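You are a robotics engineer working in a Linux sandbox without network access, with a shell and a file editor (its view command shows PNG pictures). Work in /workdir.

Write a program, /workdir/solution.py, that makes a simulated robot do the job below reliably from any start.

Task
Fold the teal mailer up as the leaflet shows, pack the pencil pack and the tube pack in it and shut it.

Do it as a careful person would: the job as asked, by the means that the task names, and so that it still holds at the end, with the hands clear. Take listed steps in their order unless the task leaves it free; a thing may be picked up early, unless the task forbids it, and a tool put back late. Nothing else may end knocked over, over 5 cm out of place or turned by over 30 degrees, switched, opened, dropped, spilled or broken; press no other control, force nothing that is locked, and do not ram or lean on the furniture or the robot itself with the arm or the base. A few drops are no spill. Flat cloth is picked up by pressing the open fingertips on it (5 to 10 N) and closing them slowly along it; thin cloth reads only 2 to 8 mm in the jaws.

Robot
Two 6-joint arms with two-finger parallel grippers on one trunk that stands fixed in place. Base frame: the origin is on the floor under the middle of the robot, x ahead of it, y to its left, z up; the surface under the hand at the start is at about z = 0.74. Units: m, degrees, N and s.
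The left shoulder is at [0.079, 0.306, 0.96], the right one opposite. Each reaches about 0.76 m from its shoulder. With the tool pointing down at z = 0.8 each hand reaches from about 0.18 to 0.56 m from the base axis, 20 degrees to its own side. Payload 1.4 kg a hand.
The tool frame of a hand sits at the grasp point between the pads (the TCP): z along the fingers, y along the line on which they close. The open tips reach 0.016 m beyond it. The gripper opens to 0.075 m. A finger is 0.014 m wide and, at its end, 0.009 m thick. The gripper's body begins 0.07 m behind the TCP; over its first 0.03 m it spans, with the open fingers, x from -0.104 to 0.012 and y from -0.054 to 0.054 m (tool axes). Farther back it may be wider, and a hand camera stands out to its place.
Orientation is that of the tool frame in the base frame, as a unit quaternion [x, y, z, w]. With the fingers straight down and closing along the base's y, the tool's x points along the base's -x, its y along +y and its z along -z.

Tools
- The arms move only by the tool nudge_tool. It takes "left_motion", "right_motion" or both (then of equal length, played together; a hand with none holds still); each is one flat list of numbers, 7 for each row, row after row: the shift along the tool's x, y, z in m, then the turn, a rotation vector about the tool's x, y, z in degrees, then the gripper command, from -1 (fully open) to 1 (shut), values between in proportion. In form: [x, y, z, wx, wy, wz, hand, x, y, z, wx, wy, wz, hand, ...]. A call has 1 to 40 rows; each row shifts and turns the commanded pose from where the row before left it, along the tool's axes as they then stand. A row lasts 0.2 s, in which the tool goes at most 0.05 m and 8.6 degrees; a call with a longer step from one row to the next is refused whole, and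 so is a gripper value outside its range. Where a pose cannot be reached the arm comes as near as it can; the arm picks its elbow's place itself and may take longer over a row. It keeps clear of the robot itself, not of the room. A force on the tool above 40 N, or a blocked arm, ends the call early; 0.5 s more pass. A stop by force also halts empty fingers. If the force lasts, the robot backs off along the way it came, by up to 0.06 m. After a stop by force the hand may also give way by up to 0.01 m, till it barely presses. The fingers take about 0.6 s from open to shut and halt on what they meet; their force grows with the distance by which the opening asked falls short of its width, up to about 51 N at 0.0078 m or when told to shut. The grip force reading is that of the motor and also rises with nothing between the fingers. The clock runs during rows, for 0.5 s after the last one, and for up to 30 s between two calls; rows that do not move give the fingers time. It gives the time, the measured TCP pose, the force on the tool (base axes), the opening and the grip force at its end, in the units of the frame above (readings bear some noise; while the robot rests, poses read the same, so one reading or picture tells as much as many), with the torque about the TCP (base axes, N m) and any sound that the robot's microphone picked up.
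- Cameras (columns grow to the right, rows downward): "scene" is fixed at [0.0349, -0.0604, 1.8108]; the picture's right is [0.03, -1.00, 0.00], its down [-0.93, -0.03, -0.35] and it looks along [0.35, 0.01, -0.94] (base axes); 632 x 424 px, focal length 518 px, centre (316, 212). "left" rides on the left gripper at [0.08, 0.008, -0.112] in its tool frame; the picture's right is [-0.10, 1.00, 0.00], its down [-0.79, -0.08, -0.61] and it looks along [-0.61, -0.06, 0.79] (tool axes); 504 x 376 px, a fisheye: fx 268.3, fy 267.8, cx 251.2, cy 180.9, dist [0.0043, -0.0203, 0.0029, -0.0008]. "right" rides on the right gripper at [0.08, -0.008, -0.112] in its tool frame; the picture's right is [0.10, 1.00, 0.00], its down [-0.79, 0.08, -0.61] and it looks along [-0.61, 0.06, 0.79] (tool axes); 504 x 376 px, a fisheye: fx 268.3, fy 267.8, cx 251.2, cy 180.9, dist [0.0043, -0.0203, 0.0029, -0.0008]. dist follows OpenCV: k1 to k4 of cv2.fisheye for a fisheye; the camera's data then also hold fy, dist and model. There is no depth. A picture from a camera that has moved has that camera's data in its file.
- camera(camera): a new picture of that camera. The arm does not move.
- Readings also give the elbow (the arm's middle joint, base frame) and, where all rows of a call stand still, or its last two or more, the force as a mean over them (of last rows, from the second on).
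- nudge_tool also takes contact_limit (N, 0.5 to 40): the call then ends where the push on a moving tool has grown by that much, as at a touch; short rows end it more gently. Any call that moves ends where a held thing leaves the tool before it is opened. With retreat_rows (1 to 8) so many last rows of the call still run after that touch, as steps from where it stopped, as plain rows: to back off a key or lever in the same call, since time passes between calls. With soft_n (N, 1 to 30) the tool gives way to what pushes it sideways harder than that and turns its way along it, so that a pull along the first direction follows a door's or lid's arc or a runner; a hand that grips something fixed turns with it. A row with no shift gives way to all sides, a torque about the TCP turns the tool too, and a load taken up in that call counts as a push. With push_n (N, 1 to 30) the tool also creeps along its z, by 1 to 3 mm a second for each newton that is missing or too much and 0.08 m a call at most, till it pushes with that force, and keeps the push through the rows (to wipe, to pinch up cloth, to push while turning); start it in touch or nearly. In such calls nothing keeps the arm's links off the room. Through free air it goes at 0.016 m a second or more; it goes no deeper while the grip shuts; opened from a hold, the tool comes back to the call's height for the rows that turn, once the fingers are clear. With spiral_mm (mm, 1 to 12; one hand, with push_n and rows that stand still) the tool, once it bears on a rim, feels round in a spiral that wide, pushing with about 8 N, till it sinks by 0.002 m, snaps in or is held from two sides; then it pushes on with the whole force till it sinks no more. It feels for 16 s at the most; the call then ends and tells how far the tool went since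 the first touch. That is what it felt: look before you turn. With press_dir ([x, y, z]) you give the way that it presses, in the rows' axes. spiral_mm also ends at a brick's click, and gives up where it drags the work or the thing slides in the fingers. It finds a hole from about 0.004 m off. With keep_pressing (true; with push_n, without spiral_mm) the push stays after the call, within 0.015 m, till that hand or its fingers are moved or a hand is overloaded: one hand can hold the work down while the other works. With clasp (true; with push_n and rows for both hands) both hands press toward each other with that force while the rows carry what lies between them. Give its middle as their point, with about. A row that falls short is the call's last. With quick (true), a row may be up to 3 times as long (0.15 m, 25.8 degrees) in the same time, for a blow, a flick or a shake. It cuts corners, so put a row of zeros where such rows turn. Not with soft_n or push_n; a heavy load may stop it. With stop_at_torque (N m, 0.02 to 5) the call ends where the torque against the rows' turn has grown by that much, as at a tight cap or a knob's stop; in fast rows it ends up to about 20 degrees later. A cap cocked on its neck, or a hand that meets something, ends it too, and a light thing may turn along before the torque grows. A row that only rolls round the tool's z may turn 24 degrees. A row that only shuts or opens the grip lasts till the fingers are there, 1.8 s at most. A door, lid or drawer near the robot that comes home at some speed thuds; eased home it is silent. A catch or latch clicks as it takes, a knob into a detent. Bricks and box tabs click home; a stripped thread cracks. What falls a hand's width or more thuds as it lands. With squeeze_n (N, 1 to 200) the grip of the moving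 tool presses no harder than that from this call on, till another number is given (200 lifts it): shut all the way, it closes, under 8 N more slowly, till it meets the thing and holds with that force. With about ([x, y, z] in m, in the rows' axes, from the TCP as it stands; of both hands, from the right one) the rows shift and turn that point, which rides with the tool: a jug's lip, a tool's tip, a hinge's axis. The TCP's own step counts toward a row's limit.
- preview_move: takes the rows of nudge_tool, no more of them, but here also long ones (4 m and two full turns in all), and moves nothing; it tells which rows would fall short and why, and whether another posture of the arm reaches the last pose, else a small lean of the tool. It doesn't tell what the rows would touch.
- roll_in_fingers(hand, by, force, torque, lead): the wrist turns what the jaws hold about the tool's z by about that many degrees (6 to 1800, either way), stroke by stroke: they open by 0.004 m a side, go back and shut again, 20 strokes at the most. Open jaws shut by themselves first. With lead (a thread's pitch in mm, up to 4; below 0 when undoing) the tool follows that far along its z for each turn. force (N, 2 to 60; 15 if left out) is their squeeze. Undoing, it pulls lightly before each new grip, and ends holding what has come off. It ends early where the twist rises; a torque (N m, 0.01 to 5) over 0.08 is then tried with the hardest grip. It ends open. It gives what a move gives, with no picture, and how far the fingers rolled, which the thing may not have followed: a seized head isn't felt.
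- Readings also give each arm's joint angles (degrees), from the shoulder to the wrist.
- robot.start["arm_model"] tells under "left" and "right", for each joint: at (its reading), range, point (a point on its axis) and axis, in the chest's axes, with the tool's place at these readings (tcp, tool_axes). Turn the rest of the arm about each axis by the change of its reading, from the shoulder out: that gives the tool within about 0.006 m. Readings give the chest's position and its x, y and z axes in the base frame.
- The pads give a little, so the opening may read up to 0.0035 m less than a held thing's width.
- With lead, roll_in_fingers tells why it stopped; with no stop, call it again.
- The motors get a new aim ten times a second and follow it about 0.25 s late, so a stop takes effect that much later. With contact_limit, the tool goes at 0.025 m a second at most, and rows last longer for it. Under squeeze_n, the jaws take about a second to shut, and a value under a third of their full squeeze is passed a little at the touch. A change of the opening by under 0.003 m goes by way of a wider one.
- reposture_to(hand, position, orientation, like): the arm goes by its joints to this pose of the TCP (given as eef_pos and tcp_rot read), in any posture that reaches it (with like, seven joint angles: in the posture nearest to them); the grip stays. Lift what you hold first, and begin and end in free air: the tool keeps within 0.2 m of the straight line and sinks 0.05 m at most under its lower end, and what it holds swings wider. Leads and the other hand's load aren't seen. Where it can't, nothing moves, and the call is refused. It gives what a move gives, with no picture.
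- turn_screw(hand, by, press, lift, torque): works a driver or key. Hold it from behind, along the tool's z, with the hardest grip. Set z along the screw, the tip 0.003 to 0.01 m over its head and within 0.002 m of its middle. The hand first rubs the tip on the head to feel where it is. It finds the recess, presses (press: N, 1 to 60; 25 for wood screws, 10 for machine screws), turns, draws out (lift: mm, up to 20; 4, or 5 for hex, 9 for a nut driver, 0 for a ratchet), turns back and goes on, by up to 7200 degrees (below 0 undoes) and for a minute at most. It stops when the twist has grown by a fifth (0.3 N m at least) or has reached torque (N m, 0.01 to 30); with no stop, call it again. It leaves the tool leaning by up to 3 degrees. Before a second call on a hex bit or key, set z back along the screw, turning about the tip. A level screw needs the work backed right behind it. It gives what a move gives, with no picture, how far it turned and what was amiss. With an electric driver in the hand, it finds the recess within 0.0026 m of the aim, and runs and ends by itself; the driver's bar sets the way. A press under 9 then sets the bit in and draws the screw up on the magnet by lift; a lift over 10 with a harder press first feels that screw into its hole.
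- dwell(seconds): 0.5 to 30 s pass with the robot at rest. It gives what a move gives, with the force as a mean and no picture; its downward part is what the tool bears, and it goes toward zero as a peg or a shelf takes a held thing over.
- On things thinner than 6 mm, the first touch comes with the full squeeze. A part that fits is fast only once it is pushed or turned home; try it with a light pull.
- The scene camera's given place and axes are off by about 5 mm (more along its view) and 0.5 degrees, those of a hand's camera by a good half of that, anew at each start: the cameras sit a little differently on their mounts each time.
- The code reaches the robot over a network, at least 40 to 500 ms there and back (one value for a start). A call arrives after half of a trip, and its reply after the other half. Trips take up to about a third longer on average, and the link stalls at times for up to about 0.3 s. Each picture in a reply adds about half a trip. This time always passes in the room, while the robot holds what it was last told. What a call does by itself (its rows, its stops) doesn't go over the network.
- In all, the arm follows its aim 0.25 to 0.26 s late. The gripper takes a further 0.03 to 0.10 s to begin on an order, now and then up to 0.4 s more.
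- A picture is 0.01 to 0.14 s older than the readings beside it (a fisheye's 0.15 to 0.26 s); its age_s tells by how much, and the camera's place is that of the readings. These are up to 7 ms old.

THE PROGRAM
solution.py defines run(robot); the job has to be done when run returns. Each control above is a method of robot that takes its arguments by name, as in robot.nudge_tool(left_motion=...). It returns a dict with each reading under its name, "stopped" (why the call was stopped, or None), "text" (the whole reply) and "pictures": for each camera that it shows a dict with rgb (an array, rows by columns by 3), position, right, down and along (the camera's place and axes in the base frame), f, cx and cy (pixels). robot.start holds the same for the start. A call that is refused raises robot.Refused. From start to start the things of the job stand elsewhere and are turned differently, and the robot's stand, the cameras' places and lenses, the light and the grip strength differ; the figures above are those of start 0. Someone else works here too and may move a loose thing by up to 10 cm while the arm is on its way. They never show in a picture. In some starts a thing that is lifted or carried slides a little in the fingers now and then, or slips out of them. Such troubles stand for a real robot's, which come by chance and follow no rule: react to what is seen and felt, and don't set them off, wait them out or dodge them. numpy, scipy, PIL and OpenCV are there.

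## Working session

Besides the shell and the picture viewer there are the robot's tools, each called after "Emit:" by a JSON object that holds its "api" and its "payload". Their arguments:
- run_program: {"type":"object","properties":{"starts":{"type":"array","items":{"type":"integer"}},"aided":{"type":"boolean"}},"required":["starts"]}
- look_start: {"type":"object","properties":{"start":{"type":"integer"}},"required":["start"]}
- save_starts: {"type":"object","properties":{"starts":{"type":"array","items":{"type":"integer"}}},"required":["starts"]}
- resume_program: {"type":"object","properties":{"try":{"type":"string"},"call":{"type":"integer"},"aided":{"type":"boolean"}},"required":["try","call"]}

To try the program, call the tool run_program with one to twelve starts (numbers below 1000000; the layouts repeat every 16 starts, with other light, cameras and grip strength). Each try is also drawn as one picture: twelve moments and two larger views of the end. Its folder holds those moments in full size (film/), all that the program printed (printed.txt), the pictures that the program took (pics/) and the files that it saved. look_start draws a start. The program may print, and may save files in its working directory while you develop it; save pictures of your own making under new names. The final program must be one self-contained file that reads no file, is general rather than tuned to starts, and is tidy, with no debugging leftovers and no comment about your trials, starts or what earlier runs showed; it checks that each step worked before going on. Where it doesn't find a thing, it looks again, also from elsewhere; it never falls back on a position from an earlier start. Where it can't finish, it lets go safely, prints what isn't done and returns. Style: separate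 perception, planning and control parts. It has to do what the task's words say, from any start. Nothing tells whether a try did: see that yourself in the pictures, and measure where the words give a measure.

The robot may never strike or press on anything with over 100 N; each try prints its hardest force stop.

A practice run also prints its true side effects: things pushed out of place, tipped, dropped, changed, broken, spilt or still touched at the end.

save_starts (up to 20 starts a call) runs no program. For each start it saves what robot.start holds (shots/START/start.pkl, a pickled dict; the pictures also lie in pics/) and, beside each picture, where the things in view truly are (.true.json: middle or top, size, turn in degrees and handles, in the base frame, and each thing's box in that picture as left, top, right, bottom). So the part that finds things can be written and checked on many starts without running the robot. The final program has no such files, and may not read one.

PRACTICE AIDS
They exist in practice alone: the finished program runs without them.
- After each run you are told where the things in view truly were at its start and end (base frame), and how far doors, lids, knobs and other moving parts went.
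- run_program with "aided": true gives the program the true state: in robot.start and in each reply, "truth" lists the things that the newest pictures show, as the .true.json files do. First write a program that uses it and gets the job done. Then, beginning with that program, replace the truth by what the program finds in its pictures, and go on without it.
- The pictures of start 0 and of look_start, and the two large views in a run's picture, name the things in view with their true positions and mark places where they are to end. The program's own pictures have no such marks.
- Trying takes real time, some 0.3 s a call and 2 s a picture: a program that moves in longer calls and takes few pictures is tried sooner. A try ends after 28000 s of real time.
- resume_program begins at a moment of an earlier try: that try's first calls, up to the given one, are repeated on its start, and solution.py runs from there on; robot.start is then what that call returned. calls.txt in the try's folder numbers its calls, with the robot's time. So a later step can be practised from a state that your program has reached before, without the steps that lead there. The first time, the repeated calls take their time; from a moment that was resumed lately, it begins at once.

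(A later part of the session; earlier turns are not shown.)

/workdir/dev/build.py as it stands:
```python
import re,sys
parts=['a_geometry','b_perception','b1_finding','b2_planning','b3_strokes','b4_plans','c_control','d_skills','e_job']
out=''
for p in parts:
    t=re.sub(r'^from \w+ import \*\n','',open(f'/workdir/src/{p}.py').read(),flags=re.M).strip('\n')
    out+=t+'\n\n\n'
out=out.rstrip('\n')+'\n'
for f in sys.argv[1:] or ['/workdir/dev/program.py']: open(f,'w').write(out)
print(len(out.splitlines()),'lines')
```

```bash
cd /workdir && cat src/b2_planning.py src/b4_plans.py
```

```text
from b1_finding import *
# ======================================================================================
# Planning
# ======================================================================================

OPEN = 0.075
FINGER = 8 * MM
STIFFNESS = np.array([80, 80, 80, 10, 10, 10.0])
STICTION = np.radians([0.28, 0.88, 0.53, 0.52, 0.42, 0.45])
SAG = np.radians([0, 0, -0.22, 0.08, -0.05, 0])


class Setback(Exception):
    """A step did not go as planned."""


class Slip(Setback):
    """A held thing left the jaws."""


class Way:
    """A true tool pose, the jaws' opening, and the force and torque to exert at a point of the tool."""

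    def __init__(self, T, opening=None, force=(0, 0, 0), point=(0, 0, TIP), torque=(0, 0, 0)):
        self.T, self.opening = T, opening
        self.force, self.point, self.torque = (np.array(v, float) for v in (force, point, torque))

    def toward(self, other, t):
        def mix(a, b):
            return a * (1 - t) + b * t

        point = mix(self.point, other.point)
        R = between(self.T, other.T, t)[:3, :3]
        p = mix(apply(self.T, point), apply(other.T, point)) - R @ point
        return Way(pose(p, R), mix(self.opening, other.opening), mix(self.force, other.force), point,
                   mix(self.torque, other.torque))

    def wrench(self):
        return np.concatenate([self.force, np.cross(self.T[:3, :3] @ self.point, self.force) + self.torque])


def listed(ways):
    """One way, a list of ways, or named lists of ways, as one list."""
    return sum(ways.values(), []) if isinstance(ways, dict) else ways if isinstance(ways, list) else [ways]


BALLS = np.array([[0, 0, 9], [92, 0, -123], [-50, 0, -90], [-44, 0, -166], [0, 55, -35], [0, -55, -35]]) * MM


def trunk_gap(T):
    """How far a hand keeps from the robot's own trunk and shoulders."""
    P = apply(T, BALLS)
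    radii = np.array([0.025, 0.025, 0.07, 0.08, 0.025, 0.025])
    gaps = np.hypot(np.maximum(P[:, 0] - 0.153, 0), np.maximum(P[:, 2] - 0.86, 0)) - radii
    return min(gaps.min(), (np.hypot(P[:2, 0] - 0.06, abs(P[:2, 1]) - 0.3) - [0.13, 0.08]).min())


def hand_gap(A, B):
    """How far two hands keep from each other."""
    radii = np.array([0.025, 0.025, 0.07, 0.07])
    return (np.linalg.norm(apply(A, BALLS[:4])[:, None] - apply(B, BALLS[:4]), axis=2) - radii[:, None] - radii).min()


def give(kinematics, q, wrench):
    """How far the soft joints must be led on to exert a wrench, but no farther than the arm takes for being blocked."""
    J = kinematics.jacobian(q)
    lead = J.T @ wrench / STIFFNESS
    shift, angle = np.linalg.norm((J @ lead).reshape(2, 3), axis=1)
    return lead / max(1, shift / 0.11, np.degrees(angle) / 21)


def comfort(hand, way, M=np.eye(4)):
    """The least margin of a way given in the frame M, in degrees to a joint's limit or millimetres to the trunk."""
    kinematics, T = KINEMATICS[hand], M @ way.T
    q = kinematics.solve(T)
    margin = -90.0 if q is None else min(kinematics.slack(q), trunk_gap(T) / MM)
    if margin > 0 and np.linalg.norm(way.force) > 4:
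        q = q + give(kinematics, q, (way.wrench().reshape(2, 3) @ M[:3, :3].T).ravel())
        margin = min(margin, kinematics.slack(q + [0, 0, 0.2, 0, 0, 0]), trunk_gap(kinematics.forward(q)) / MM)
    return margin


def least_comfort(hand, ways, M=np.eye(4)):
    least = np.inf
    for way in ways:
        least = min(least, comfort(hand, way, M))
        if least < 0:
            break
    return least


def cuboid(xs, ys, zs):
    return np.array([[x, y, z] for x in xs for y in ys for z in zs]) * MM


FINGER_SOLIDS = [cuboid((-7, 7), (0, 8), (-12, 16)), gripper_solids(0)[0] - [0, 0, 3 * MM]]
HAND_SOLIDS = [cuboid((-104, 12), (-54, 54), (-70, -100)), cuboid((-85, 0), (-40, 40), (-100, -200)),
               cuboid((0, 85), (-10, 10), (-105, -122)), cuboid((72, 114), (-24, 24), (-98, -145))]
FINGER_FACES, HAND_FACES = ([ConvexHull(solid).equations for solid in solids]
                            for solids in (FINGER_SOLIDS, HAND_SOLIDS))


def thing_gap(T, opening, points):
    """How far a hand keeps from these points."""
    local = (points - T[:3, 3]) @ T[:3, :3]
    local = np.vstack([local[np.linalg.norm(local + [0, 0, 0.08], axis=1) < 0.22], [0, 0, 0.1]])
    folded = np.column_stack([local[:, 0], abs(local[:, 1]) - opening / 2, local[:, 2]])
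    return min((X @ faces[:, :3].T + faces[:, 3]).max(1).min()
               for X, solids in ((folded, FINGER_FACES), (local, HAND_FACES)) for faces in solids)


def room_gap(T, opening, points):
    """How far a hand keeps from the table and from these points."""
    finger = np.vstack(FINGER_SOLIDS) + [0, opening / 2, 0]
    corners = np.vstack(HAND_SOLIDS + [finger, finger * [1, -1, 1]])
    return min(thing_gap(T, opening, points), apply(T, corners)[:, 2].min() - TABLE)


def raised(hand, T, lift):
    """A reachable pose this much above T, leaning toward the shoulder as far as it must."""
    p = T[:3, 3] + UP * lift
    home = unit((KINEMATICS[hand].shoulder - p) * [1, 1, 0])
    tilt = np.cross(T[:3, 2], -UP)
    upright = exp_rot(unit(tilt) * np.arccos(np.clip(-T[2, 2], -1, 1))) @ T[:3, :3]
    easy = pose(p, turn(np.cross(UP, home), 35) @ upright)
    options = [between(pose(p, T[:3, :3]), easy, t) for t in np.linspace(0, 1, 7)]
    return next((S for S in options if comfort(hand, Way(S)) > 8), None)


def drawn_in(hand, T, lift):
    """T raised, and drawn toward the shoulder or away from it as far as the arm needs."""
    home = unit((KINEMATICS[hand].shoulder - T[:3, 3]) * [1, 1, 0])
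    options = [shifted(T, UP * lift + home * inward) for inward in (0, 0.02, -0.02, 0.04)]
    return max(options, key=lambda S: min(comfort(hand, Way(S)), 15))


def line(A, B):
    count = steps(A, B, 0.025, 8)
    return [between(A, B, (k + 1) / count) for k in range(count)]


def swing(hand, A, B):
    """Poses from A to B that turn each joint evenly and do not dip."""
    kinematics = KINEMATICS[hand]
    a, b = kinematics.solve(A), kinematics.solve(B)
    count = max(steps(A, B, 0.04, 8), int(np.degrees(abs(b - a).max()) / 8) + 1)
    poses = []
    for t in np.arange(1, count + 1) / count:
        T = kinematics.forward(a + (b - a) * t)
        high = shifted(T, UP * max(A[2, 3] * (1 - t) + B[2, 3] * t - T[2, 3], 0))
        poses.append(high if kinematics.margin(high) > 3 else T)
    return poses


def route(hand, start, goal, points, other):
    """Ways through free air from start to goal, clear of the points and of the other hand's pose."""
    if KINEMATICS[hand].margin(goal.T) < 0:
        raise Setback(f"the {hand} hand cannot reach {np.round(goal.T[:3, 3], 3)}")

    def gap(T, opening):
        return min(room_gap(T, opening, points), hand_gap(T, other) + 0.02, trunk_gap(T) + 0.02)

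    ends = [(way.T[:3, 3], gap(way.T, way.opening)) for way in (start, goal)]
    cramped = min(KINEMATICS[hand].margin(start.T) - 1, 0)

    def spare(way):
        wanted = min(0.03, *(g + 0.3 * np.linalg.norm(way.T[:3, 3] - p) for p, g in ends))
        return min(gap(way.T, way.opening) - wanted, KINEMATICS[hand].margin(way.T) - cramped)

    opening, best = max(start.opening, goal.opening), (-np.inf, None)
    for height in np.arange(0.74, 1.07, 0.04):
        A, B = (raised(hand, way.T, max(height - way.T[2, 3], 0)) if height > way.T[2, 3] else way.T
                for way in (start, goal))
        if A is None or B is None:
            continue
        ways = [Way(T, start.opening) for T in line(start.T, A)] + [Way(T, opening) for T in swing(hand, A, B)]
        ways += [Way(T, goal.opening) for T in line(B, goal.T)]
        slack = min(map(spare, ways))
        if slack > best[0]:
            best = (slack, ways)
        if slack > -2 * MM:
            break
    if best[0] < -0.03:
        raise Setback(f"the {hand} hand finds no free way to {np.round(goal.T[:3, 3], 3)}")
    return best[1][:-1] + [goal]
from b3_strokes import *

HOME = np.eye(4)
DEPTH = 18


class Stations:
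    """Where the mailer lies for each part of the work; for side 1 the right hand folds the long walls."""

    def __init__(self, room, side):
        def ahead(wish, clearance, support=0.08):
            return min(max(wish, room.edge + support), room.foot - clearance)

        self.side = side
        self.front = table_pose(ahead(0.36, 0.225), -0.10 * side, -90 - 85 * side)
        self.back = table_pose(ahead(0.38, 0.225), -0.03 * side, -90 - 90 * side)
        self.sides = table_pose(ahead(0.375, 0.22, 0.066), 0, -90)
        self.lid = table_pose(ahead(0.395, 0.22), 0.025, -100)


def apart(A, B):
    """The distance and the turn between two poses on the table."""
    return np.linalg.norm(A[:2, 3] - B[:2, 3]), abs(wrap(yaw_of(A) - yaw_of(B)))


def slide(M, goal, shape, room):
    """Poses along the table from M to the goal that keep a mailer of this shape off the leaflet."""
    distance, degrees = apart(M, goal)
    count, poses = max(int(distance / 0.03), int(degrees / 10)) + 1, []
    for t in np.arange(1, count + 1) / count:
        S = table_pose(*(M[:2, 3] * (1 - t) + goal[:2, 3] * t), yaw_of(M) + t * wrap(yaw_of(goal) - yaw_of(M)))
        beyond = (shape @ S[0, :3] - 0.8 * shape[:, 2]).max() + S[0, 3] - room.foot + 0.012
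        poses.append(shifted(S, -EX * max(beyond, 0)))
    return poses


class Hop:
    """One carry of the mailer by a flap, which is first pinched up if it lies flat."""

    def __init__(self, pinch, handle, standing, angle, path, margin):
        self.pinch, self.handle, self.standing = pinch, handle, standing
        self.angle, self.path, self.margin = angle, path, margin


class Porter:
    """Plans how the mailer is carried to a goal by its flaps, in one hop or by way of a second hold."""

    PLACES = {"front": (-60, -30, 30, 60), "tuck": (-35, 0, 35), "front ear+": (-8,), "front ear-": (8,),
              "wing+": (-12,), "wing-": (12,)}
    COST = {"front": 0.0, "tuck": 0.4, "front ear": 0.6, "wing": 1.5}

    def __init__(self, belief, room):
        self.room, self.ways = room, {}
        self.places = self.PLACES if belief.angle("back") < 12 else {"front": (-30, 30)}
        self.angles = {name: belief.angle(name) for name in self.places}
        self.shape = apply(inverse(belief.place()), belief.points())
        self.handles = {name: [Handle(name, hand, sense, along, pitch) for hand in HANDS for sense in (1, -1)
                               for along in self.places[name] for pitch in (-20, 0, 20)] for name in self.angles}

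    def margin(self, handle, M, make, *settings):
        key = (handle, make.__name__, settings)
        if key not in self.ways:
            self.ways[key] = listed(make(HOME, *settings))
        return least_comfort(handle.hand, self.ways[key], M)

    def pinch(self, name, M):
        """The best handle for pinching a flap up with both fingers over the table, and its margin."""
        def margin(handle):
            tips = apply(M @ handle.frame, np.array([[handle.root, 0, 0], [handle.length + 14, 0, 0]]) * MM)[:, 0]
            support = min(tips.min() - self.room.edge, self.room.foot - 0.02 - tips.max()) / MM
            least = support if support < 0 else min(support, self.margin(handle, M, handle.pinch_ways))
            return min(least, 10 + least / 100) if handle.pitch else least

        return max(((margin(handle), handle) for handle in self.handles[name]), key=lambda option: option[0])

    def holds(self, name, angle, M):
        """The ways to get hold of a flap at M, as hops that go nowhere yet."""
        margin, pinch = self.pinch(name, M) if angle < Handle.STANDING else (90, None)
        hops = []
        for standing in (True, False)[:1 + (name != "front" and angle < Handle.STANDING)]:
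            lifted = angle >= (Handle.STANDING if standing else Handle.LOW)
            if lifted or margin > 0:
                entry = round(angle) if lifted else 42 if standing else 25
                hops += [Hop(None if lifted else pinch, handle, standing, held, [],
                             min(90 if lifted else margin,
                                 self.margin(handle, M, handle.entry, entry, DEPTH, standing)))
                         for handle in self.handles[name] if standing or not handle.pitch
                         for held in (62, 88)[standing:]]
        return [hop for hop in hops if hop.margin > 0]

    def along(self, hop, path):
        margin = hop.margin
        for M in path[::-2]:
            margin = min(margin, self.margin(hop.handle, M, hop.handle.held, hop.angle, DEPTH))
            if margin < 0:
                break
        return Hop(hop.pinch, hop.handle, hop.standing, hop.angle, path, margin)

    def cost(self, hop, onward=90):
        margin = min(hop.margin, onward)
        strain = 0.3 * (hop.handle.name != "front" and hop.angle > 62) + abs(hop.handle.pitch) / 200
        return self.COST[hop.handle.name.strip("+-")] + strain + 8 / min(margin - 1, 25) if margin > 2 else np.inf

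    def stopovers(self, M, goal):
        turn_by = wrap(yaw_of(goal) - yaw_of(M))
        for yaw in yaw_of(M) + np.sign(turn_by) * np.arange(0, abs(turn_by) + 1, 15):
            for x in (0.35, 0.39, 0.43, 0.47):
                for y in (-0.15, -0.075, 0, 0.075, 0.15):
                    path = slide(M, table_pose(x, y, yaw), self.shape, self.room)
                    points = apply(path[-1], self.shape)[:, 0]
                    if points.mean() > self.room.edge + 0.05 and points.min() > 0.12:
                        yield path

    def plan(self, M, goals):
        """The cheapest first hop, and the goal that it leads to."""
        holds = [hop for name, angle in self.angles.items() for hop in self.holds(name, angle, M)]
        options = []
        for goal in goals:
            path = slide(M, goal, self.shape, self.room)
            hops = [self.along(hop, path) for hop in holds]
            options += [(self.cost(hop) + (hop.handle.name != "front"), hop, goal)
                        for hop in hops if hop.handle.name == "front"]
        if min((option[0] for option in options), default=np.inf) > 1.3:
            for goal in goals:
                for path in self.stopovers(M, goal):
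                    hops = [hop for hop in (self.along(hop, path) for hop in holds) if hop.margin > 2]
                    rest = slide(path[-1], goal, self.shape, self.room)
                    for by_front in {hop.handle.name == "front" for hop in hops}:
                        second = self.holds("front", 45 if by_front else self.angles["front"], path[-1])
                        onward = max((self.along(hop, rest).margin for hop in second), default=0)
                        further = 0 if onward > 2 else 3 + apart(path[-1], goal)[1] / 30
                        extra = 1 + further + len(path) / 100
                        options += [(extra + self.cost(hop, 90 if further else onward), hop, goal)
                                    for hop in hops if (hop.handle.name == "front") == by_front]
        for cost, hop, goal in sorted(options, key=lambda option: option[0]):
            if cost < np.inf and self.clear(hop, M):
                return hop, goal
        raise Setback("no hand can carry the mailer from where it lies")

    def clear(self, hop, M):
        leaflet = self.room.leaflet_points()
        ways = hop.handle.entry(M, 45 if hop.standing else 25, DEPTH, hop.standing)["near"]
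        ways += [hop.handle.held(S, hop.angle, DEPTH) for S in hop.path]
        ways += hop.pinch.pinch_ways(M) if hop.pinch else []
        return all(thing_gap(way.T, way.opening, leaflet) > 0.01 for way in ways)


def working_area(M, path, stations, room):
    """Points on the table that the mailer and the fingers will pass over."""
    flat = mailer_points(HOME, np.zeros(len(PANELS) - 1))[::3]
    cross = np.vstack([flat[abs(flat[:, 1]) < 0.06], cuboid((-245, 245), (-30, 0, 30), (0,))])
    poses = [M] + path + slide(path[-1], stations.front, flat, room) + slide(stations.front, stations.back, flat, room)
    areas = [apply(S, flat) for S in poses] + [apply(stations.back, cuboid((-40, 0, 40), (300,), (0,)))]
    return np.vstack(areas + [apply(S, cross) for S in slide(stations.back, stations.sides, cross, room)])[:, :2]


def distance_to(area, pack, P):
    return cKDTree(area).query(pack.points(P)[:, :2])[0].min()


def parking_places(pack, P, area, room):
    """Places on the pack's side of the table, clear of the area and handy for its hand, the best first."""
    side = np.sign(P[1, 3]) or 1
    taken = np.vstack([area, room.points(but=pack)[:, :2]])
    places = [table_pose(x, y * side, yaw) for x in np.arange(max(room.edge + 0.08, 0.34), 0.56, 0.04)
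              for y in (0.26, 0.31, 0.36, 0.41, 0.46) for yaw in (0, 45, 90, 135)]
    tree = cKDTree(taken)

    def merit(Q):
        gap = tree.query(pack.points(Q)[:, :2])[0].min()
        return 8 * min(gap, 0.06) - np.hypot(Q[0, 3] - 0.42, abs(Q[1, 3]) - 0.33)

    return sorted(places, key=merit, reverse=True)[:12]


def in_mailer(P, margin=0.0):
    return abs(P[0, 3]) < 0.075 + margin and abs(P[1, 3]) < 0.045 + margin / 2


def berthed(pack, P):
    """Whether a pack, given in the mailer's frame, leaves room for the wings and the tuck flap."""
    u, v, _ = pack.points(P).T / MM
    return -64 < u.min() and u.max() < 70 and -30 < v.min() and P[2, 3] < pack.berth[2] + 0.01


class Transfer:
    """A hand's pose in a pack's frame before and after the jaws shut, and its pose where it sets the pack down."""

    def __init__(self, hand, pick, grip, place, margin):
        self.hand, self.pick, self.grip, self.place, self.margin = hand, pick, grip, place, margin


def plan_transfer(pack, P, places, points, opening, awkward=False):
    """The best way to move a pack to one of the places; awkward grips, askew or off its middle, only if allowed."""
    def margin(hand, T, width):
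        least = min(comfort(hand, Way(T)), comfort(hand, Way(shifted(T, UP * 0.045))), 14 if awkward else 25)
        return least if least < 3 else min(least, 2 * thing_gap(T, width, points) / MM + 8)

    options = []
    twists = [(0, 0, 0)] + list(itertools.product((0, -15, 15, -30, 30), (0, -10, 10), (0, -0.25, 0.25)))[1:] * awkward
    pitches = (-40, -25, -10, 0, 10, 25)
    for hand, roll, pitch, (skew, lean, along) in itertools.product(HANDS, (0, 180), pitches, twists):
        R = aim(0, 0, roll) @ turn(EY, pitch)
        grip = pose([along * pack.size[0], 0, 0.006 + 0.007 * sind(abs(pitch))] - R[:, 2] * TIP, R)
        pick = pose(R=turn(UP, skew) @ turn(EX, lean)) @ grip
        first = margin(hand, P @ pick, opening)
        strain = abs(pitch) / 8 + abs(skew) / 3 + 0.8 * abs(lean) + 16 * abs(along)
        for rank, half_turn in itertools.product(range(len(places) if first > 3 else 0), (0, 180)):
            place = places[rank] @ pose(R=turn(UP, half_turn)) @ grip
            if KINEMATICS[hand].margin(place) > 3:
                options.append((first - strain - rank / 2, Transfer(hand, pick, grip, place, first)))
    best, best_score = None, -np.inf
    for bound, transfer in sorted(options, key=lambda option: -option[0]):
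        if bound < best_score:
            break
        second = margin(transfer.hand, transfer.place, pack.size[1] + 0.008)
        score = bound - max(transfer.margin - second, 0)
        if second > 3 and score > best_score:
            best, best_score = transfer, score
    return best
```

```bash
cd /workdir && python dev/build.py && cmp solution.py dev/program.py; cat src/b3_strokes.py; grep -n "#" solution.py | cut -c1-140; grep -n "open(\|import \|print(" solution.py
```

```text
2733 lines
from b2_planning import *


def perch(hand, x=0.30, y=0.39, z=0.99, roll=35, lean=0):
    """Open jaws high over the table, the camera looking ahead and inward."""
    return Way(pose([x, y * SIDE[hand], z], aim(lean, 0, 180 - roll * SIDE[hand])), OPEN)


PERCHES = [(0.30, 0.27, 0.99, 25), (0.40, 0.16, 0.95, 0), (0.27, 0.24, 0.94, 0, 20), (0.42, 0.40, 0.95, -10),
           (0.27, 0.16, 0.97, 60)]


def aim(lean_u, lean_v, roll):
    """A hand that points down, leans toward +u and +v, and has its camera at the azimuth roll."""
    return exp_rot(np.radians([-lean_v, lean_u, 0])) @ frame(-UP, np.array([cosd(roll), sind(roll), 0]))


def lookout(hand, spot):
    """Open jaws over a spot, which the hand's camera then sees clear of the fingers."""
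    home = unit((KINEMATICS[hand].shoulder - spot) * [1, 1, 0])
    attitudes = [turn(np.cross(UP, home), lean) @ aim(0, 0, roll) for lean in (0, 20, -20)
                 for roll in range(0, 360, 45)]
    return max((Way(pose(spot - 0.14 * R[:, 2], R), OPEN) for R in attitudes),
               key=lambda way: min(comfort(hand, way), 25))


def at(M, p, R, side=1, opening=0, force=(0, 0, 0), point=(0, 0, TIP)):
    """The way that puts a point of the tool at p in the frame M, mirrored in u for side -1; p and opening in mm."""
    flip, handed = np.array([side, 1, 1]), np.array([1, side, 1])
    point = np.array(point) * handed
    R = flip[:, None] * R * handed
    T = pose(np.array(p) * MM * flip - R @ point, R)
    return Way(M @ T, opening * MM, M[:3, :3] @ (np.array(force) * flip), point)


def backed(way, back, up=0.0):
    """The way drawn back along the fingers and raised."""
    return Way(shifted(way.T, UP * up - way.T[:3, 2] * back), way.opening)


def ray(degrees):
    return np.array([cosd(degrees), sind(degrees)])


def tip_corners(R):
    """The corners of the shut fingertips from their middle, in mm."""
    return np.array([[x, y, 0] for x in (-7, 7) for y in (-8, 8)]) @ R.T


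def rest_angle(peak):
    """Where a crease springs back to from this angle."""
    return max(0.6 * (peak - 14), 0.0)


class Handle:
    """A place on a flap's free edge and how a hand is turned to it. x runs outward from the crease, in mm."""

    PRESS, HEEL, LOW, STANDING = 24, -45.5, 21, 36

    def __init__(self, name, hand, sense, along, pitch=0):
        panel = PANELS[INDEX[name]]
        out = np.cross(UP, panel.axis)
        self.name, self.hand, self.sense, self.along, self.pitch = name, hand, sense, along, pitch
        self.length = ((panel.outline - panel.hinge) @ out).max() / MM
        self.frame = pose(panel.hinge + panel.axis * along * MM, np.column_stack([out, -panel.axis, UP]))
        self.root, self.lift = self.length - 77, 48 if name == "tuck" else 40

    def way(self, M, x, w, lean, offset=0, opening=0, force=(0, 0), pitched=1.0):
        """The fingertips' middle, or a point offset outward from it, at x and w; the hand leans outward."""
        R = aim(lean, 0, -90 * self.sense) @ turn(EY, self.pitch * pitched)
        return at(M @ self.frame, (x, 0, w), R, 1, opening, (force[0], 0, force[1]),
                  (0, -self.sense * offset * MM, TIP))

    def where(self, M, T, offset):
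        return apply(inverse(M @ self.frame) @ T, [0, -self.sense * offset * MM, TIP])[::2] / MM

    def tipped(self, M, T):
        """The share of a pinch's lift by which a hand has tipped."""
        x, _, w = T[:3, 2] @ (M @ self.frame)[:3, :3]
        return float(np.clip((3.5 - np.degrees(np.arctan2(-x, -w))) / (self.lift + 3.5), 0, 1))

    def held(self, M, angle, depth, opening=0, up=0, press=0):
        x, w = (self.length - depth) * ray(angle)
        return self.way(M, x, w + 1.5 + up, 90 - angle, 0, opening, (0, -press))

    def pinching(self, M, x, w, lift=0.0, press=0, heel=HEEL, opening=75):
        """The inner finger's heel on the flap's root; the hand tips inward about it by this share of the lift."""
        return self.way(M, x, w, 3.5 - lift * (self.lift + 3.5), heel, opening,
                        (-press * min(lift, 0.2), -press), lift ** 2)

    def pinch_ways(self, M):
        """The extremes of a pinch: one finger presses beside the crease while the other lifts the edge."""
        pressing = [self.pinching(M, self.root, 0, lift, self.PRESS) for lift in (1, 0, 0.5, 0.75)]
        return [self.pinching(M, self.root, 60)] + pressing

    def entry(self, M, angle, depth, standing):
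        """The ways by which the jaws close on a standing flap from above, or on a low one from beyond its edge."""
        x, w = self.length * ray(angle)
        if standing:
            w = min(self.length - depth, w - 13)
            x = (x + w * cosd(angle) / sind(angle)) / 2
            return {"near": [self.way(M, x, w + 50, 2, 0, 40)], "astride": [self.way(M, x, w, 2, 0, 40)],
                    "close": [self.way(M, x, w, 2, 0, opening) for opening in (20, 10, 0, 0, 0)]
                    + [self.held(M, 88, depth)]}
        x, w = x + 8.3 - 0.62 * depth, max(w - 6.9 - 0.79 * depth, 5)
        return {"near": [self.way(M, x + 30, w + up, 38, 26, 36) for up in (50, 10)],
                "astride": [self.way(M, x + out, w, 38, 26, 36) for out in (25, 0)],
                "close": [self.way(M, x, w + 1, 38, 12, 8)] + [self.way(M, x - 2, w + 7, 38, 8) for _ in range(3)]
                + [self.held(M, 62, depth)]}


def back_wall_ways(M, handle, back, lid, tuck):
    """By the tuck, pull a flat back wall and the lid up taut; then, by the lid, fold the wall over and back."""
    def chain(wall, lid, lean, beyond, opening=0, pull=0):
        x, w = 58 * ray(wall) + 99.5 * ray(lid) + beyond * ray(lean)
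        return handle.way(M, x, w + 1.5, 90 - lean, 0, opening, pull * ray(lid))

    def deep(wall, push, opening=0, beyond=-24):
        lid = max(44 + (wall - 42) * 0.22, wall - 86)
        return chain(wall, lid, lid, beyond, opening, -push)

    wall, slope = (42, 44) if back < 12 else (back, back + lid)
    gape = 40 if back < 12 and tuck < 40 else 60
    fold = ((55, 0), (70, 0), (85, 0), (100, 0), (115, 2), (130, 4), (142, 5), (150, 8), (158, 12))
    return {"pull": [chain(t, t, max(57, t), 33, pull=4) for t in (5, 15, 30, 45, 60, 70, 80)],
            "lower": [chain(t, t, max(48, t), 33, pull=2) for t in (65, 52, 42)], "open": [chain(42, 44, 46, 33, gape)],
            "near": [chain(wall, slope, max(slope + tuck / 2, 36), 80, gape)],
            "slide": [chain(wall, slope, max(slope, 36), -24, gape)],
            "clamp": [chain(wall, slope, max(slope, 36), -24)],
            "fold": [deep(*key) for key in fold if key[0] > wall],
            "crease": [deep(*key) for key in ((165, 17), (171, 22), (175, 27))],
            "stand": [deep(*key) for key in ((168, 15), (158, 8), (145, 4), (130, 0), (115, 0), (100, 0), (92, 0))],
            "free": [deep(92, 0, 70)], "leave": [deep(92, 0, 70, 70)]}


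def floor_hold(M, side, up=0, press=0, out=0):
    return at(M, (20, -20 - out, 3 + up), aim(0, -28, 0), side, 0, (0, 0, -press), (0, FINGER, TIP))


def front_hold(M, side, u, w, lean, outward=0, opening=0, wall=90):
    """Jaws astride the front wall, which stands at the angle wall; shut, they lean it outward by some degrees."""
    return at(M, (u, -51.5 - 50 * cosd(wall), w), aim(lean, -outward, 0), side, opening)


# Fingertip u, v, w; the hand's leans and roll; the ear's angle where it is being pushed.
EAR_KEYS = {
    "back": [(160, 104, 60, 55, 0, -86, None), (140, 104, 27, 60, 4, -84, None), (103, 102, 24, 61, 4, -82, None),
             (105, 72, 24, 60, 2, -86, -20), (116, 49, 23, 55, 0, -90, 20), (109, 30, 21, 50, -14, -100, 60),
             (89, 19, 18, 44, -24, -114, 100), (68, 24, 16, 38, -24, -134, 135), (54, 35, 14, 26, -23, -153, 164)],
    "front": [(126, -85, 70, 35, -16, -134, None), (117, -78, 20, 35, -14, -134, None),
              (119, -50, 20, 35, -14, -136, 20), (109, -29, 20, 35, -12, -144, 60),
              (89, -19, 20, 33, -5, -152, 100), (69, -23, 19, 35, 3, -154, 135), (58, -32, 19, 35, 10, -154, 162)]}


def ear_ways(M, side, wall):
    """A shut fingertip gets behind an ear, sweeps it in well past square, and leaves."""
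    keys, sense = EAR_KEYS[wall], 1 if wall == "back" else -1

    def way(key, push=True):
        force, a = np.zeros(3), key[6]
        if push and a is not None:
            along, across = np.array([cosd(a), -sense * sind(a), 0]), np.array([sind(a), sense * cosd(a), 0])
            force = (0.4 * max(a, 0) + 12) / 27 * (0.45 * along - across)
        return at(M, key[:3], aim(*key[3:6]), side, 0, force)

    behind = sum(key[6] is None for key in keys)
    leave = [keys[-2], keys[-3], (112, sense * 24, 24, *keys[-4][3:]), (125, sense * 10, 76, *keys[-4][3:])]
    return {"above": [way(keys[0])], "behind": [way(key) for key in keys[1:behind]],
            "hook": [way(key) for key in keys[behind:-4]], "sweep": [way(key) for key in keys[-4:]],
            "leave": [way(key, False) for key in leave]}


def ear_grip(M, side, wall, opening, up=0, press=0):
    """Jaws astride the back ear, with the back wall at this angle."""
    R = turn(EX, wall - 90)
    return at(M, R @ [0, -24, 40] + [85, 51.5, 1.5 + up], R @ aim(0, -25, -90), side, opening, (0, -press / 2, -press))


# The three creases of a side flap; the fingertip's distance along the inner wall; lean; opening; push.
SIDE_KEYS = {
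    "lift": [(22, 10, 8, 44, 60, 0, 0.6), (38, 13, 10, 43, 60, 0, 0.7), (52, 15, 11, 37, 54, 0, 0.8),
             (62, 17, 10, 28, 44, 0, 1.0)],
    "stand": [(72, 18, 9, 20, 38, 20, 1.2), (90, 30, 14, 18, 36, 36, 2.5)],
    "over": [(90, 55, 18, 21, 34, 42, 3), (90, 75, 22, 27, 30, 46, 2.7)],
    "down": [(90, 85, 37, 33, 18, 45, 2.5), (90, 88, 57, 38, 2, 36, 2.5), (90, 86, 71, 41, -8, 33, 2)],
    "squeeze": [(90, 80, 100, 42, -8, 15.5, 0), (90, 85, 95, 42, 0, 9.7, 0)]}
SHUT, SPRUNG = (90, 86, 94), (50, 42, 66)


def side_creases(side, *angles):
    return {name + TAG[side]: angle for name, angle in zip(("outer", "top", "inner"), angles)}


def side_way(M, side, key, curl=0):
    """The inner finger on the inner wall, which may be curled up already; the other keeps outside the outer wall."""
    outer, top, inner, along, lean, opening, push = key
    inner = max(inner, min(curl * (1.2 + push / 4), 48))
    normal = np.insert(ray(outer + top + inner - 90), 1, 0)
    u, w = [88, 1.5] + 58.3 * ray(outer) + 6.7 * ray(outer + top) + along * ray(outer + top + inner)
    R = turn(EY, lean) @ aim(0, -12, -90)
    corner = min((np.array([0, opening / 2 + y, 0]) for y in (0, 8)), key=lambda c: R @ c @ normal)
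    return at(M, [u, -10, w] + 1.5 * normal - R @ corner, R, side, opening, -push * normal)


def side_ways(M, side, part, curl=0):
    return [side_way(M, side, key, curl) for key in SIDE_KEYS[part]]


def side_tip(M, side, u, w):
    return at(M, (u, -10, w), turn(EY, 52) @ aim(0, -12, -90), side)


def sprung_ways(M, side):
    """Open jaws come astride a side flap that has sprung open, and the outer finger pushes it upright."""
    return [at(M, (u, -10, w), turn(EY, lean) @ aim(0, -12, -90), side, opening, (-push, 0, 0),
               (0, -opening / 2 * MM, TIP))
            for u, w, lean, opening, push in ((134, 35, 35, 75, 0), (100, 30, 30, 75, 2), (91, 26, 30, 75, 3),
                                              (90, 26, 25, 50, 3))]


def tilted(M, side, degrees):
    """The mailer raised on this side, about the other end of its floor."""
    edge, R = np.array([-side * HALF_LENGTH, 0, 0]), turn(EY, -side * degrees)
    return M @ pose(edge - R @ edge, R)


def wall_hold(M, side, opening, up=0, press=0):
    """Jaws astride a finished side wall."""
    return Way(shifted(side_ways(M, side, "squeeze")[-1].T, UP * up * MM), opening * MM, -UP * press)


def ridge_way(M, side, w, press=0):
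    return at(M, (81, 0, w), aim(15, -12, 0), side, 0, (0, 0, -press))


def lid_frame(back, lid):
    """From the lid's crease: u, along the lid, and toward its inner face."""
    return pose(np.array([0, *([51.5, 1.5] + 58 * ray(back))]) * MM, turn(EX, back + lid))


def raise_lid_ways(M, lid):
    """Open jaws slide over the lid's right edge, stand it up and clamp it."""
    def way(frame_, p, attitude, opening, rear=True, press=0):
        point = (0, -opening / 2 * MM * rear, TIP)
        return at(M, apply(frame_, np.array(p) * MM) / MM, aim(*attitude), 1, opening, (0, 0, -press), point)

    leaning, upright = lid_frame(89, lid - 89), lid_frame(89, 1)
    return {"astride": [way(leaning, (42, 72, -7), (60, 5, -42), 75, False)],
            "raise": [way(leaning, (52, 70, -12), (57, 4, -34), 70),
                      way(lid_frame(89, -25), (52, 60, -5), (51, 2, -18), 60),
                      way(upright, (50, 55, -2), (45, 0, 0), 40)],
            "clamp": [way(upright, (50, 55, 0), (45, 0, 0), 0)],
            "hold": [way(upright, (50, 55, 0), (45, 0, 0), 0, press=7)]}


class Wing:
    """How a hand rolls one of the lid's wings flat against the lid, and then holds the lid there."""

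    def __init__(self, side, lean, roll, along, clamp):
        self.side, self.lean, self.roll, self.along, self.clamp = side, lean, roll, along, clamp
        self.name, self.hand = "wing" + TAG[side], HAND_AT[side]

    def on_lid(self, M, p, lid=0, opening=0, force=(0, 0, 0)):
        L = lid_frame(90, lid)
        return at(M, apply(L, np.array(p) * MM) / MM, turn(EX, lid) @ aim(self.lean, 0, self.roll), self.side, opening,
                  L[:3, :3] @ force)

    def key(self, M, lid, angle, radius=35, push=1, behind=13):
        """One finger on the wing's outer face, clear of the side wall; the other keeps behind the lid."""
        u, inward = 77 + radius * cosd(angle) + 1.5 * sind(angle), radius * sind(angle) - 1.5 * cosd(angle)
        along, pad = self.along + max(lid, 0) / 5, inward - 8 * np.clip((105 - angle) / 30, 0, 1)
        rear = min(pad, -behind)
        force = push * (angle > 0) * 1.7 * (0.4 * angle + 12) / radius * np.array([-sind(angle), 0, cosd(angle)])
        return self.on_lid(M, (u + 7 * cosd(self.lean), along - 7 * sind(self.lean), (pad + rear) / 2), lid,
                           pad - rear, force)

    def ways(self, M, lid=0):
        return {"above": [backed(self.key(M, lid, -20), 0.015, 0.04)], "behind": [self.key(M, lid, -20)],
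                "turn": [self.key(M, lid, *key) for key in ((5, 34), (25, 36), (45, 39), (65, 39))],
                "roll": [self.key(M, lid, angle) for angle in (85, 105, 125)],
                "clamp": [self.key(M, lid, 140, 30, behind=10), self.on_lid(M, self.clamp, lid)],
                "hold": [self.on_lid(M, self.clamp, lid / 2), self.on_lid(M, self.clamp, force=(0, -2.5, 0))],
                "leave": [self.on_lid(M, self.clamp)] + [self.key(M, 0, angle, push=0) for angle in (140, 120, 95, 75)]
                + [Way(shifted(self.key(M, 0, 75).T, M[:3, :3] @ [self.side * 0.05, 0, 0.04]))]}


LEFT_WING, RIGHT_WING = Wing(-1, 62, 180, 62, (60, 60, 1.5)), Wing(1, 45, 0, 58, (52, 53, 1.5))


def tuck_way(M, lid, tuck, lean, radius=38, push=1, off=0):
    """A shut fingertip on the tuck's outer face; the lid's angle counts from upright."""
    R, normal = aim(42, lean, 0), np.array([0, *ray(lid + tuck)])
    p = np.array([0, *([51.5, 59.5] + 99.5 * ray(90 + lid) + radius * ray(90 + lid + tuck))])
    force = -normal * push * (tuck > 0) * 2.7 * (0.4 * tuck + 12) / radius
    return at(M, p + normal * (1.5 + off - (tip_corners(R) @ normal).min()), R, 1, 0, force)


# The tuck flap's angle and the hand's lean; then, call by call, the lid's angle and the tuck flap's.
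TUCK_KEYS = [(5, 4), (25, 4), (45, 3), (65, 0), (85, -3), (100, -6), (114, -8)]
STEER_KEYS = [[(lid, 114) for lid in range(5, 31, 5)], [(lid, 114) for lid in range(35, 56, 5)], [(60, 114), (64, 113)],
              [(68, 111), (71, 109)]]


def steer_ways(M, lid, tuck):
    """Both hands lower the lid: the left one turns it, the right one keeps the tuck bent in."""
    finger = tuck_way(M, lid, tuck, max(-8 - lid / 4, -22), 38 - lid / 8)
    clamp = LEFT_WING.on_lid(M, LEFT_WING.clamp, lid, force=(0, 0, (0.4 * lid + 12) / 20))
    clamp.force += -finger.force - 2 * UP
    return clamp, finger


def lid_top(M, v, w, press=0):
    return at(M, (0, v, w), aim(30, -10, 0), 1, 0, (0, 0, -press))


def beside_lid(M):
    """Open jaws beside the box, their camera low enough to see a gap under the lid."""
    return at(M, (160, 0, 80), aim(28, 0, 0), 1, 75)


def square_ways(M, out, up=0, push=0):
    """A shut fingertip before the front wall and one behind the back wall."""
    return {HAND_AT[side]: at(M, (0, -side * (62 + out), 44 + up), aim(42, -2 - 6 * side, 0), side, 0,
                              (0, side * push, 0)) for side in (1, -1)}
14:# ======================================================================================
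15:# Geometry
16:# ======================================================================================
171:# ======================================================================================
172:# The mailer: u runs along its length, v toward the lid, w up
173:# ======================================================================================
269:# ======================================================================================
270:# Perception
271:# ======================================================================================
919:# ======================================================================================
920:# Planning
921:# ======================================================================================
1246:# Fingertip u, v, w; the hand's leans and roll; the ear's angle where it is being pushed.
1280:# The three creases of a side flap; the fingertip's distance along the inner wall; lean; opening; push.
1399:# The tuck flap's angle and the hand's lean; then, call by call, the lid's angle and the tuck flap's.
1648:# ======================================================================================
1649:# Control
1650:# ======================================================================================
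2474:# ======================================================================================
2475:# The job
2476:# ======================================================================================
2:import contextlib
3:import copy
4:import itertools
5:import math
7:import cv2
8:import numpy as np
9:from scipy.ndimage import map_coordinates, median_filter
10:from scipy.optimize import least_squares
11:from scipy.spatial import ConvexHull, cKDTree
12:from scipy.spatial.transform import Rotation
2504:            print("Not done: " + "; ".join(name for name, _ in steps_[self.done:]))
2516:                print(f"Setback while trying to {name}: {setback}")
```

Emit:
{"api": "run_program", "payload": {"starts": [1017,1018,1019,1020,1021,1022,1023,1024,1025,1026,1027,1028], "aided": false}}

```text
start 1017: the program ran to its end; ended at 963 s after 333 calls; force stops 0; side effects: none; picture: runs/092_start1017/film.png
truly, at the start (base frame, m): teal mailer middle [0.497, 0.101, 0.741], turned -133.0 degrees; pencil pack middle [0.546, 0.373, 0.748], turned 124.0 degrees; teal mailer inside top [0.5, 0.098, 0.743], turned -133.0 degrees; tube pack middle [0.508, -0.16, 0.748], turned -11.0 degrees
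truly, at the end (base frame, m): teal mailer middle [0.403, 0.051, 0.741], turned -81.0 degrees; pencil pack middle [0.403, 0.051, 0.751], turned 99.0 degrees; teal mailer inside top [0.407, 0.052, 0.743], turned -81.0 degrees; tube pack middle [0.405, 0.043, 0.768], turned 100.0 degrees; teal mailer left wall top middle [0.39, 0.135, 0.799], turned to 93.7 degrees (shut 90.0, open 0.0); teal mailer left outer wall middle [0.389, 0.138, 0.771], turned to 89.5 degrees (shut 90.0, open 0.0); teal mailer left lid wing middle [0.392, 0.122, 0.778], turned to 103.3 degrees (shut 90.0, open 0.0); teal mailer lid middle [0.403, 0.051, 0.799], turned to 89.4 degrees (shut 90.0, open 0.0); teal mailer tuck flap middle [0.355, 0.043, 0.773], turned to 90.2 degrees (shut 90.0, open 0.0); teal mailer right wall top middle [0.417, -0.033, 0.799], turned to 93.5 degrees (shut 90.0, open 0.0); teal mailer front wall middle [0.352, 0.043, 0.77], turned to 89.1 degrees (shut 90.0, open 0.0); teal mailer right outer wall middle [0.417, -0.036, 0.771], turned to 89.5 degrees (shut 90.0, open 0.0); teal mailer back wall middle [0.453, 0.059, 0.771], turned to 91.3 degrees (shut 90.0, open 0.0); teal mailer right inner wall middle [0.416, -0.029, 0.771], turned to 85.8 degrees (shut 90.0, open 0.0)
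truly, parts that move: teal mailer front wall turns from 90 (shut) to 0 (open) degrees: 0 at the start, -0.2 to 141.4 on the way, 89.1 at the end; teal mailer right front ear turns from 90 (shut) to 0 (open) degrees: -0 at the start, -5.1 to 168.1 on the way, 89.4 at the end; teal mailer left front ear turns from 90 (shut) to 0 (open) degrees: -0 at the start, -6.9 to 171.9 on the way, 89.4 at the end; teal mailer right inner wall turns from 90 (shut) to 0 (open) degrees: -0 at the start, -0 to 98.5 on the way, 85.8 at the end; teal mailer right wall top turns from 90 (shut) to 0 (open) degrees: -0 at the start, -0 to 99.4 on the way, 93.5 at the end; teal mailer right outer wall turns from 90 (shut) to 0 (open) degrees: -0 at the start, -1.1 to 90.5 on the way, 89.5 at the end; teal mailer left outer wall turns from 90 (shut) to 0 (open) degrees: -0 at the start, -0 to 90.5 on the way, 89.5 at the end; teal mailer right back ear turns from 90 (shut) to 0 (open) degrees: 0 at the start, -78.8 to 172 on the way, 89.5 at the end
Setback while trying to stand the front wall: the tube pack is not in the jaws

start 1018: the program ran to its end; ended at 814 s after 308 calls; force stops 0; side effects: none; picture: runs/092_start1018/film.png
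truly, at the start (base frame, m): teal mailer middle [0.434, 0.147, 0.742], turned -73.0 degrees; pencil pack middle [0.55, 0.419, 0.748], turned 118.0 degrees; teal mailer inside top [0.438, 0.148, 0.743], turned -73.0 degrees; tube pack middle [0.585, -0.052, 0.748], turned -85.0 degrees; teal mailer left inner wall middle [0.383, 0.32, 0.742], turned to 0.0 degrees (shut 90.0, open 0.0); teal mailer left wall top middle [0.392, 0.29, 0.742], turned to 0.0 degrees (shut 90.0, open 0.0); teal mailer left front ear middle [0.328, 0.227, 0.742], turned to -0.0 degrees (shut 90.0, open 0.0); teal mailer left outer wall middle [0.401, 0.259, 0.742], turned to -0.0 degrees (shut 90.0, open 0.0)
truly, at the end (base frame, m): teal mailer middle [0.418, 0.023, 0.741], turned -85.0 degrees; pencil pack middle [0.419, 0.022, 0.751], turned 94.0 degrees; teal mailer inside top [0.422, 0.024, 0.743], turned -85.0 degrees; tube pack middle [0.419, 0.014, 0.768], turned -87.0 degrees; teal mailer left wall top middle [0.411, 0.108, 0.8], turned to 87.7 degrees (shut 90.0, open 0.0); teal mailer left outer wall middle [0.411, 0.112, 0.771], turned to 89.5 degrees (shut 90.0, open 0.0); teal mailer left lid wing middle [0.412, 0.095, 0.778], turned to 103.3 degrees (shut 90.0, open 0.0); teal mailer right wall top middle [0.425, -0.062, 0.8], turned to 89.8 degrees (shut 90.0, open 0.0); teal mailer right outer wall middle [0.425, -0.065, 0.771], turned to 89.5 degrees (shut 90.0, open 0.0); teal mailer right inner wall middle [0.424, -0.058, 0.771], turned to 89.5 degrees (shut 90.0, open 0.0); teal mailer lid middle [0.418, 0.023, 0.799], turned to 89.7 degrees (shut 90.0, open 0.0); teal mailer tuck flap middle [0.369, 0.019, 0.773], turned to 89.9 degrees (shut 90.0, open 0.0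); teal mailer front wall middle [0.366, 0.019, 0.77], turned to 89.3 degrees (shut 90.0, open 0.0); teal mailer back wall middle [0.468, 0.027, 0.771], turned to 91.1 degrees (shut 90.0, open 0.0)
truly, parts that move: teal mailer left inner wall turns from 90 (shut) to 0 (open) degrees: 0 at the start, 0 to 110.9 on the way, 91.6 at the end; teal mailer left wall top turns from 90 (shut) to 0 (open) degrees: 0 at the start, -0.1 to 97.6 on the way, 87.7 at the end; teal mailer left front ear turns from 90 (shut) to 0 (open) degrees: -0 at the start, -10.9 to 166 on the way, 89.4 at the end; teal mailer left outer wall turns from 90 (shut) to 0 (open) degrees: -0 at the start, -0 to 90.5 on the way, 89.5 at the end; teal mailer front wall turns from 90 (shut) to 0 (open) degrees: -0 at the start, -0 to 143.2 on the way, 89.3 at the end; teal mailer left back ear turns from 90 (shut) to 0 (open) degrees: 0 at the start, -65 to 172 on the way, 89.5 at the end; teal mailer back wall turns from 90 (shut) to 0 (open) degrees: 0 at the start, -0.1 to 160.4 on the way, 91.1 at the end; teal mailer left lid wing turns from 90 (shut) to 0 (open) degrees: -0 at the start, -0 to 172 on the way, 103.3 at the end
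Setback while trying to stand the front wall: the tube pack is not in the jaws

start 1019: the program ran to its end; ended at 708 s after 278 calls; force stops 0; side effects: none; picture: runs/092_start1019/film.png
truly, at the start (base frame, m): teal mailer middle [0.42, -0.096, 0.741], turned -115.0 degrees; pencil pack middle [0.562, 0.269, 0.748], turned -137.0 degrees; teal mailer inside top [0.424, -0.098, 0.743], turned -115.0 degrees; tube pack middle [0.618, -0.369, 0.748], turned 166.0 degrees; teal mailer right inner wall middle [0.343, -0.26, 0.741], turned to -0.0 degrees (shut 90.0, open 0.0); teal mailer right wall top middle [0.356, -0.232, 0.741], turned to -0.0 degrees (shut 90.0, open 0.0); teal mailer right outer wall middle [0.37, -0.202, 0.741], turned to -0.0 degrees (shut 90.0, open 0.0); teal mailer right back ear middle [0.446, -0.227, 0.741], turned to 0.0 degrees (shut 90.0, open 0.0); teal mailer right front ear middle [0.303, -0.159, 0.741], turned to -0.0 degrees (shut 90.0, open 0.0)
truly, at the end (base frame, m): teal mailer middle [0.407, 0.04, 0.741], turned -81.0 degrees; pencil pack middle [0.405, 0.043, 0.751], turned 99.0 degrees; teal mailer inside top [0.411, 0.041, 0.743], turned -81.0 degrees; tube pack middle [0.409, 0.033, 0.768], turned -81.0 degrees; teal mailer left wall top middle [0.393, 0.124, 0.8], turned to 86.5 degrees (shut 90.0, open 0.0); teal mailer left outer wall middle [0.393, 0.127, 0.771], turned to 89.5 degrees (shut 90.0, open 0.0); teal mailer left inner wall middle [0.394, 0.12, 0.772], turned to 92.7 degrees (shut 90.0, open 0.0); teal mailer left lid wing middle [0.396, 0.111, 0.777], turned to 103.3 degrees (shut 90.0, open 0.0); teal mailer right wall top middle [0.421, -0.044, 0.8],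 turned to 83.0 degrees (shut 90.0, open 0.0); teal mailer lid middle [0.407, 0.04, 0.797], turned to 91.0 degrees (shut 90.0, open 0.0); teal mailer front wall middle [0.356, 0.032, 0.77], turned to 89.1 degrees (shut 90.0, open 0.0); teal mailer tuck flap middle [0.359, 0.032, 0.77], turned to 88.5 degrees (shut 90.0, open 0.0); teal mailer right inner wall middle [0.42, -0.04, 0.772], turned to 96.2 degrees (shut 90.0, open 0.0); teal mailer back wall middle [0.457, 0.048, 0.771], turned to 91.3 degrees (shut 90.0, open 0.0)
truly, parts that move: teal mailer right inner wall turns from 90 (shut) to 0 (open) degrees: -0 at the start, -0 to 100.8 on the way, 96.2 at the end; teal mailer right wall top turns from 90 (shut) to 0 (open) degrees: -0 at the start, -0.1 to 99.2 on the way, 83 at the end; teal mailer right outer wall turns from 90 (shut) to 0 (open) degrees: -0 at the start, -0.1 to 90.5 on the way, 89.6 at the end; teal mailer right back ear turns from 90 (shut) to 0 (open) degrees: 0 at the start, -78.8 to 169.6 on the way, 89.5 at the end; teal mailer right front ear turns from 90 (shut) to 0 (open) degrees: -0 at the start, -10.9 to 168.4 on the way, 89.4 at the end; teal mailer front wall turns from 90 (shut) to 0 (open) degrees: 0 at the start, 0 to 143.4 on the way, 89.1 at the end; teal mailer right lid wing turns from 90 (shut) to 0 (open) degrees: 0 at the start, 0 to 172 on the way, 95.3 at the end; teal mailer back wall turns from 90 (shut) to 0 (open) degrees: -0 at the start, -0.2 to 163.5 on the way, 91.3 at the end

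start 1020: the program ran to its end; ended at 859 s after 312 calls; force stops 0; side effects: none; picture: runs/092_start1020/film.png
truly, at the start (base frame, m): teal mailer middle [0.364, -0.069, 0.741], turned -70.0 degrees; pencil pack middle [0.457, 0.299, 0.748], turned 68.0 degrees; teal mailer inside top [0.368, -0.068, 0.743], turned -70.0 degrees; tube pack middle [0.619, -0.341, 0.748], turned -15.0 degrees; teal mailer left inner wall middle [0.302, 0.101, 0.741], turned to -0.0 degrees (shut 90.0, open 0.0); teal mailer left wall top middle [0.313, 0.072, 0.741], turned to -0.0 degrees (shut 90.0, open 0.0); teal mailer left outer wall middle [0.324, 0.041, 0.741], turned to -0.0 degrees (shut 90.0, open 0.0); teal mailer left back ear middle [0.401, 0.059, 0.741], turned to 0.0 degrees (shut 90.0, open 0.0); teal mailer left front ear middle [0.253, 0.005, 0.741], turned to -0.0 degrees (shut 90.0, open 0.0); teal mailer left lid wing middle [0.48, 0.078, 0.741], turned to 0.0 degrees (shut 90.0, open 0.0); teal mailer back wall middle [0.44, -0.041, 0.741], turned to -0.0 degrees (shut 90.0, open 0.0); teal mailer front wall middle [0.288, -0.096, 0.741], turned to 0.0 degrees (shut 90.0, open 0.0); teal mailer lid middle [0.514, -0.014, 0.741], turned to -0.0 degrees (shut 90.0, open 0.0); teal mailer tuck flap middle [0.584, 0.011, 0.741], turned to -0.0 degrees (shut 90.0, open 0.0); teal mailer right back ear middle [0.475, -0.143, 0.741], turned to 0.0 degrees (shut 90.0, open 0.0); teal mailer right outer wall middle [0.404, -0.179, 0.741], turned to -0.0 degrees (shut 90.0, open 0.0)
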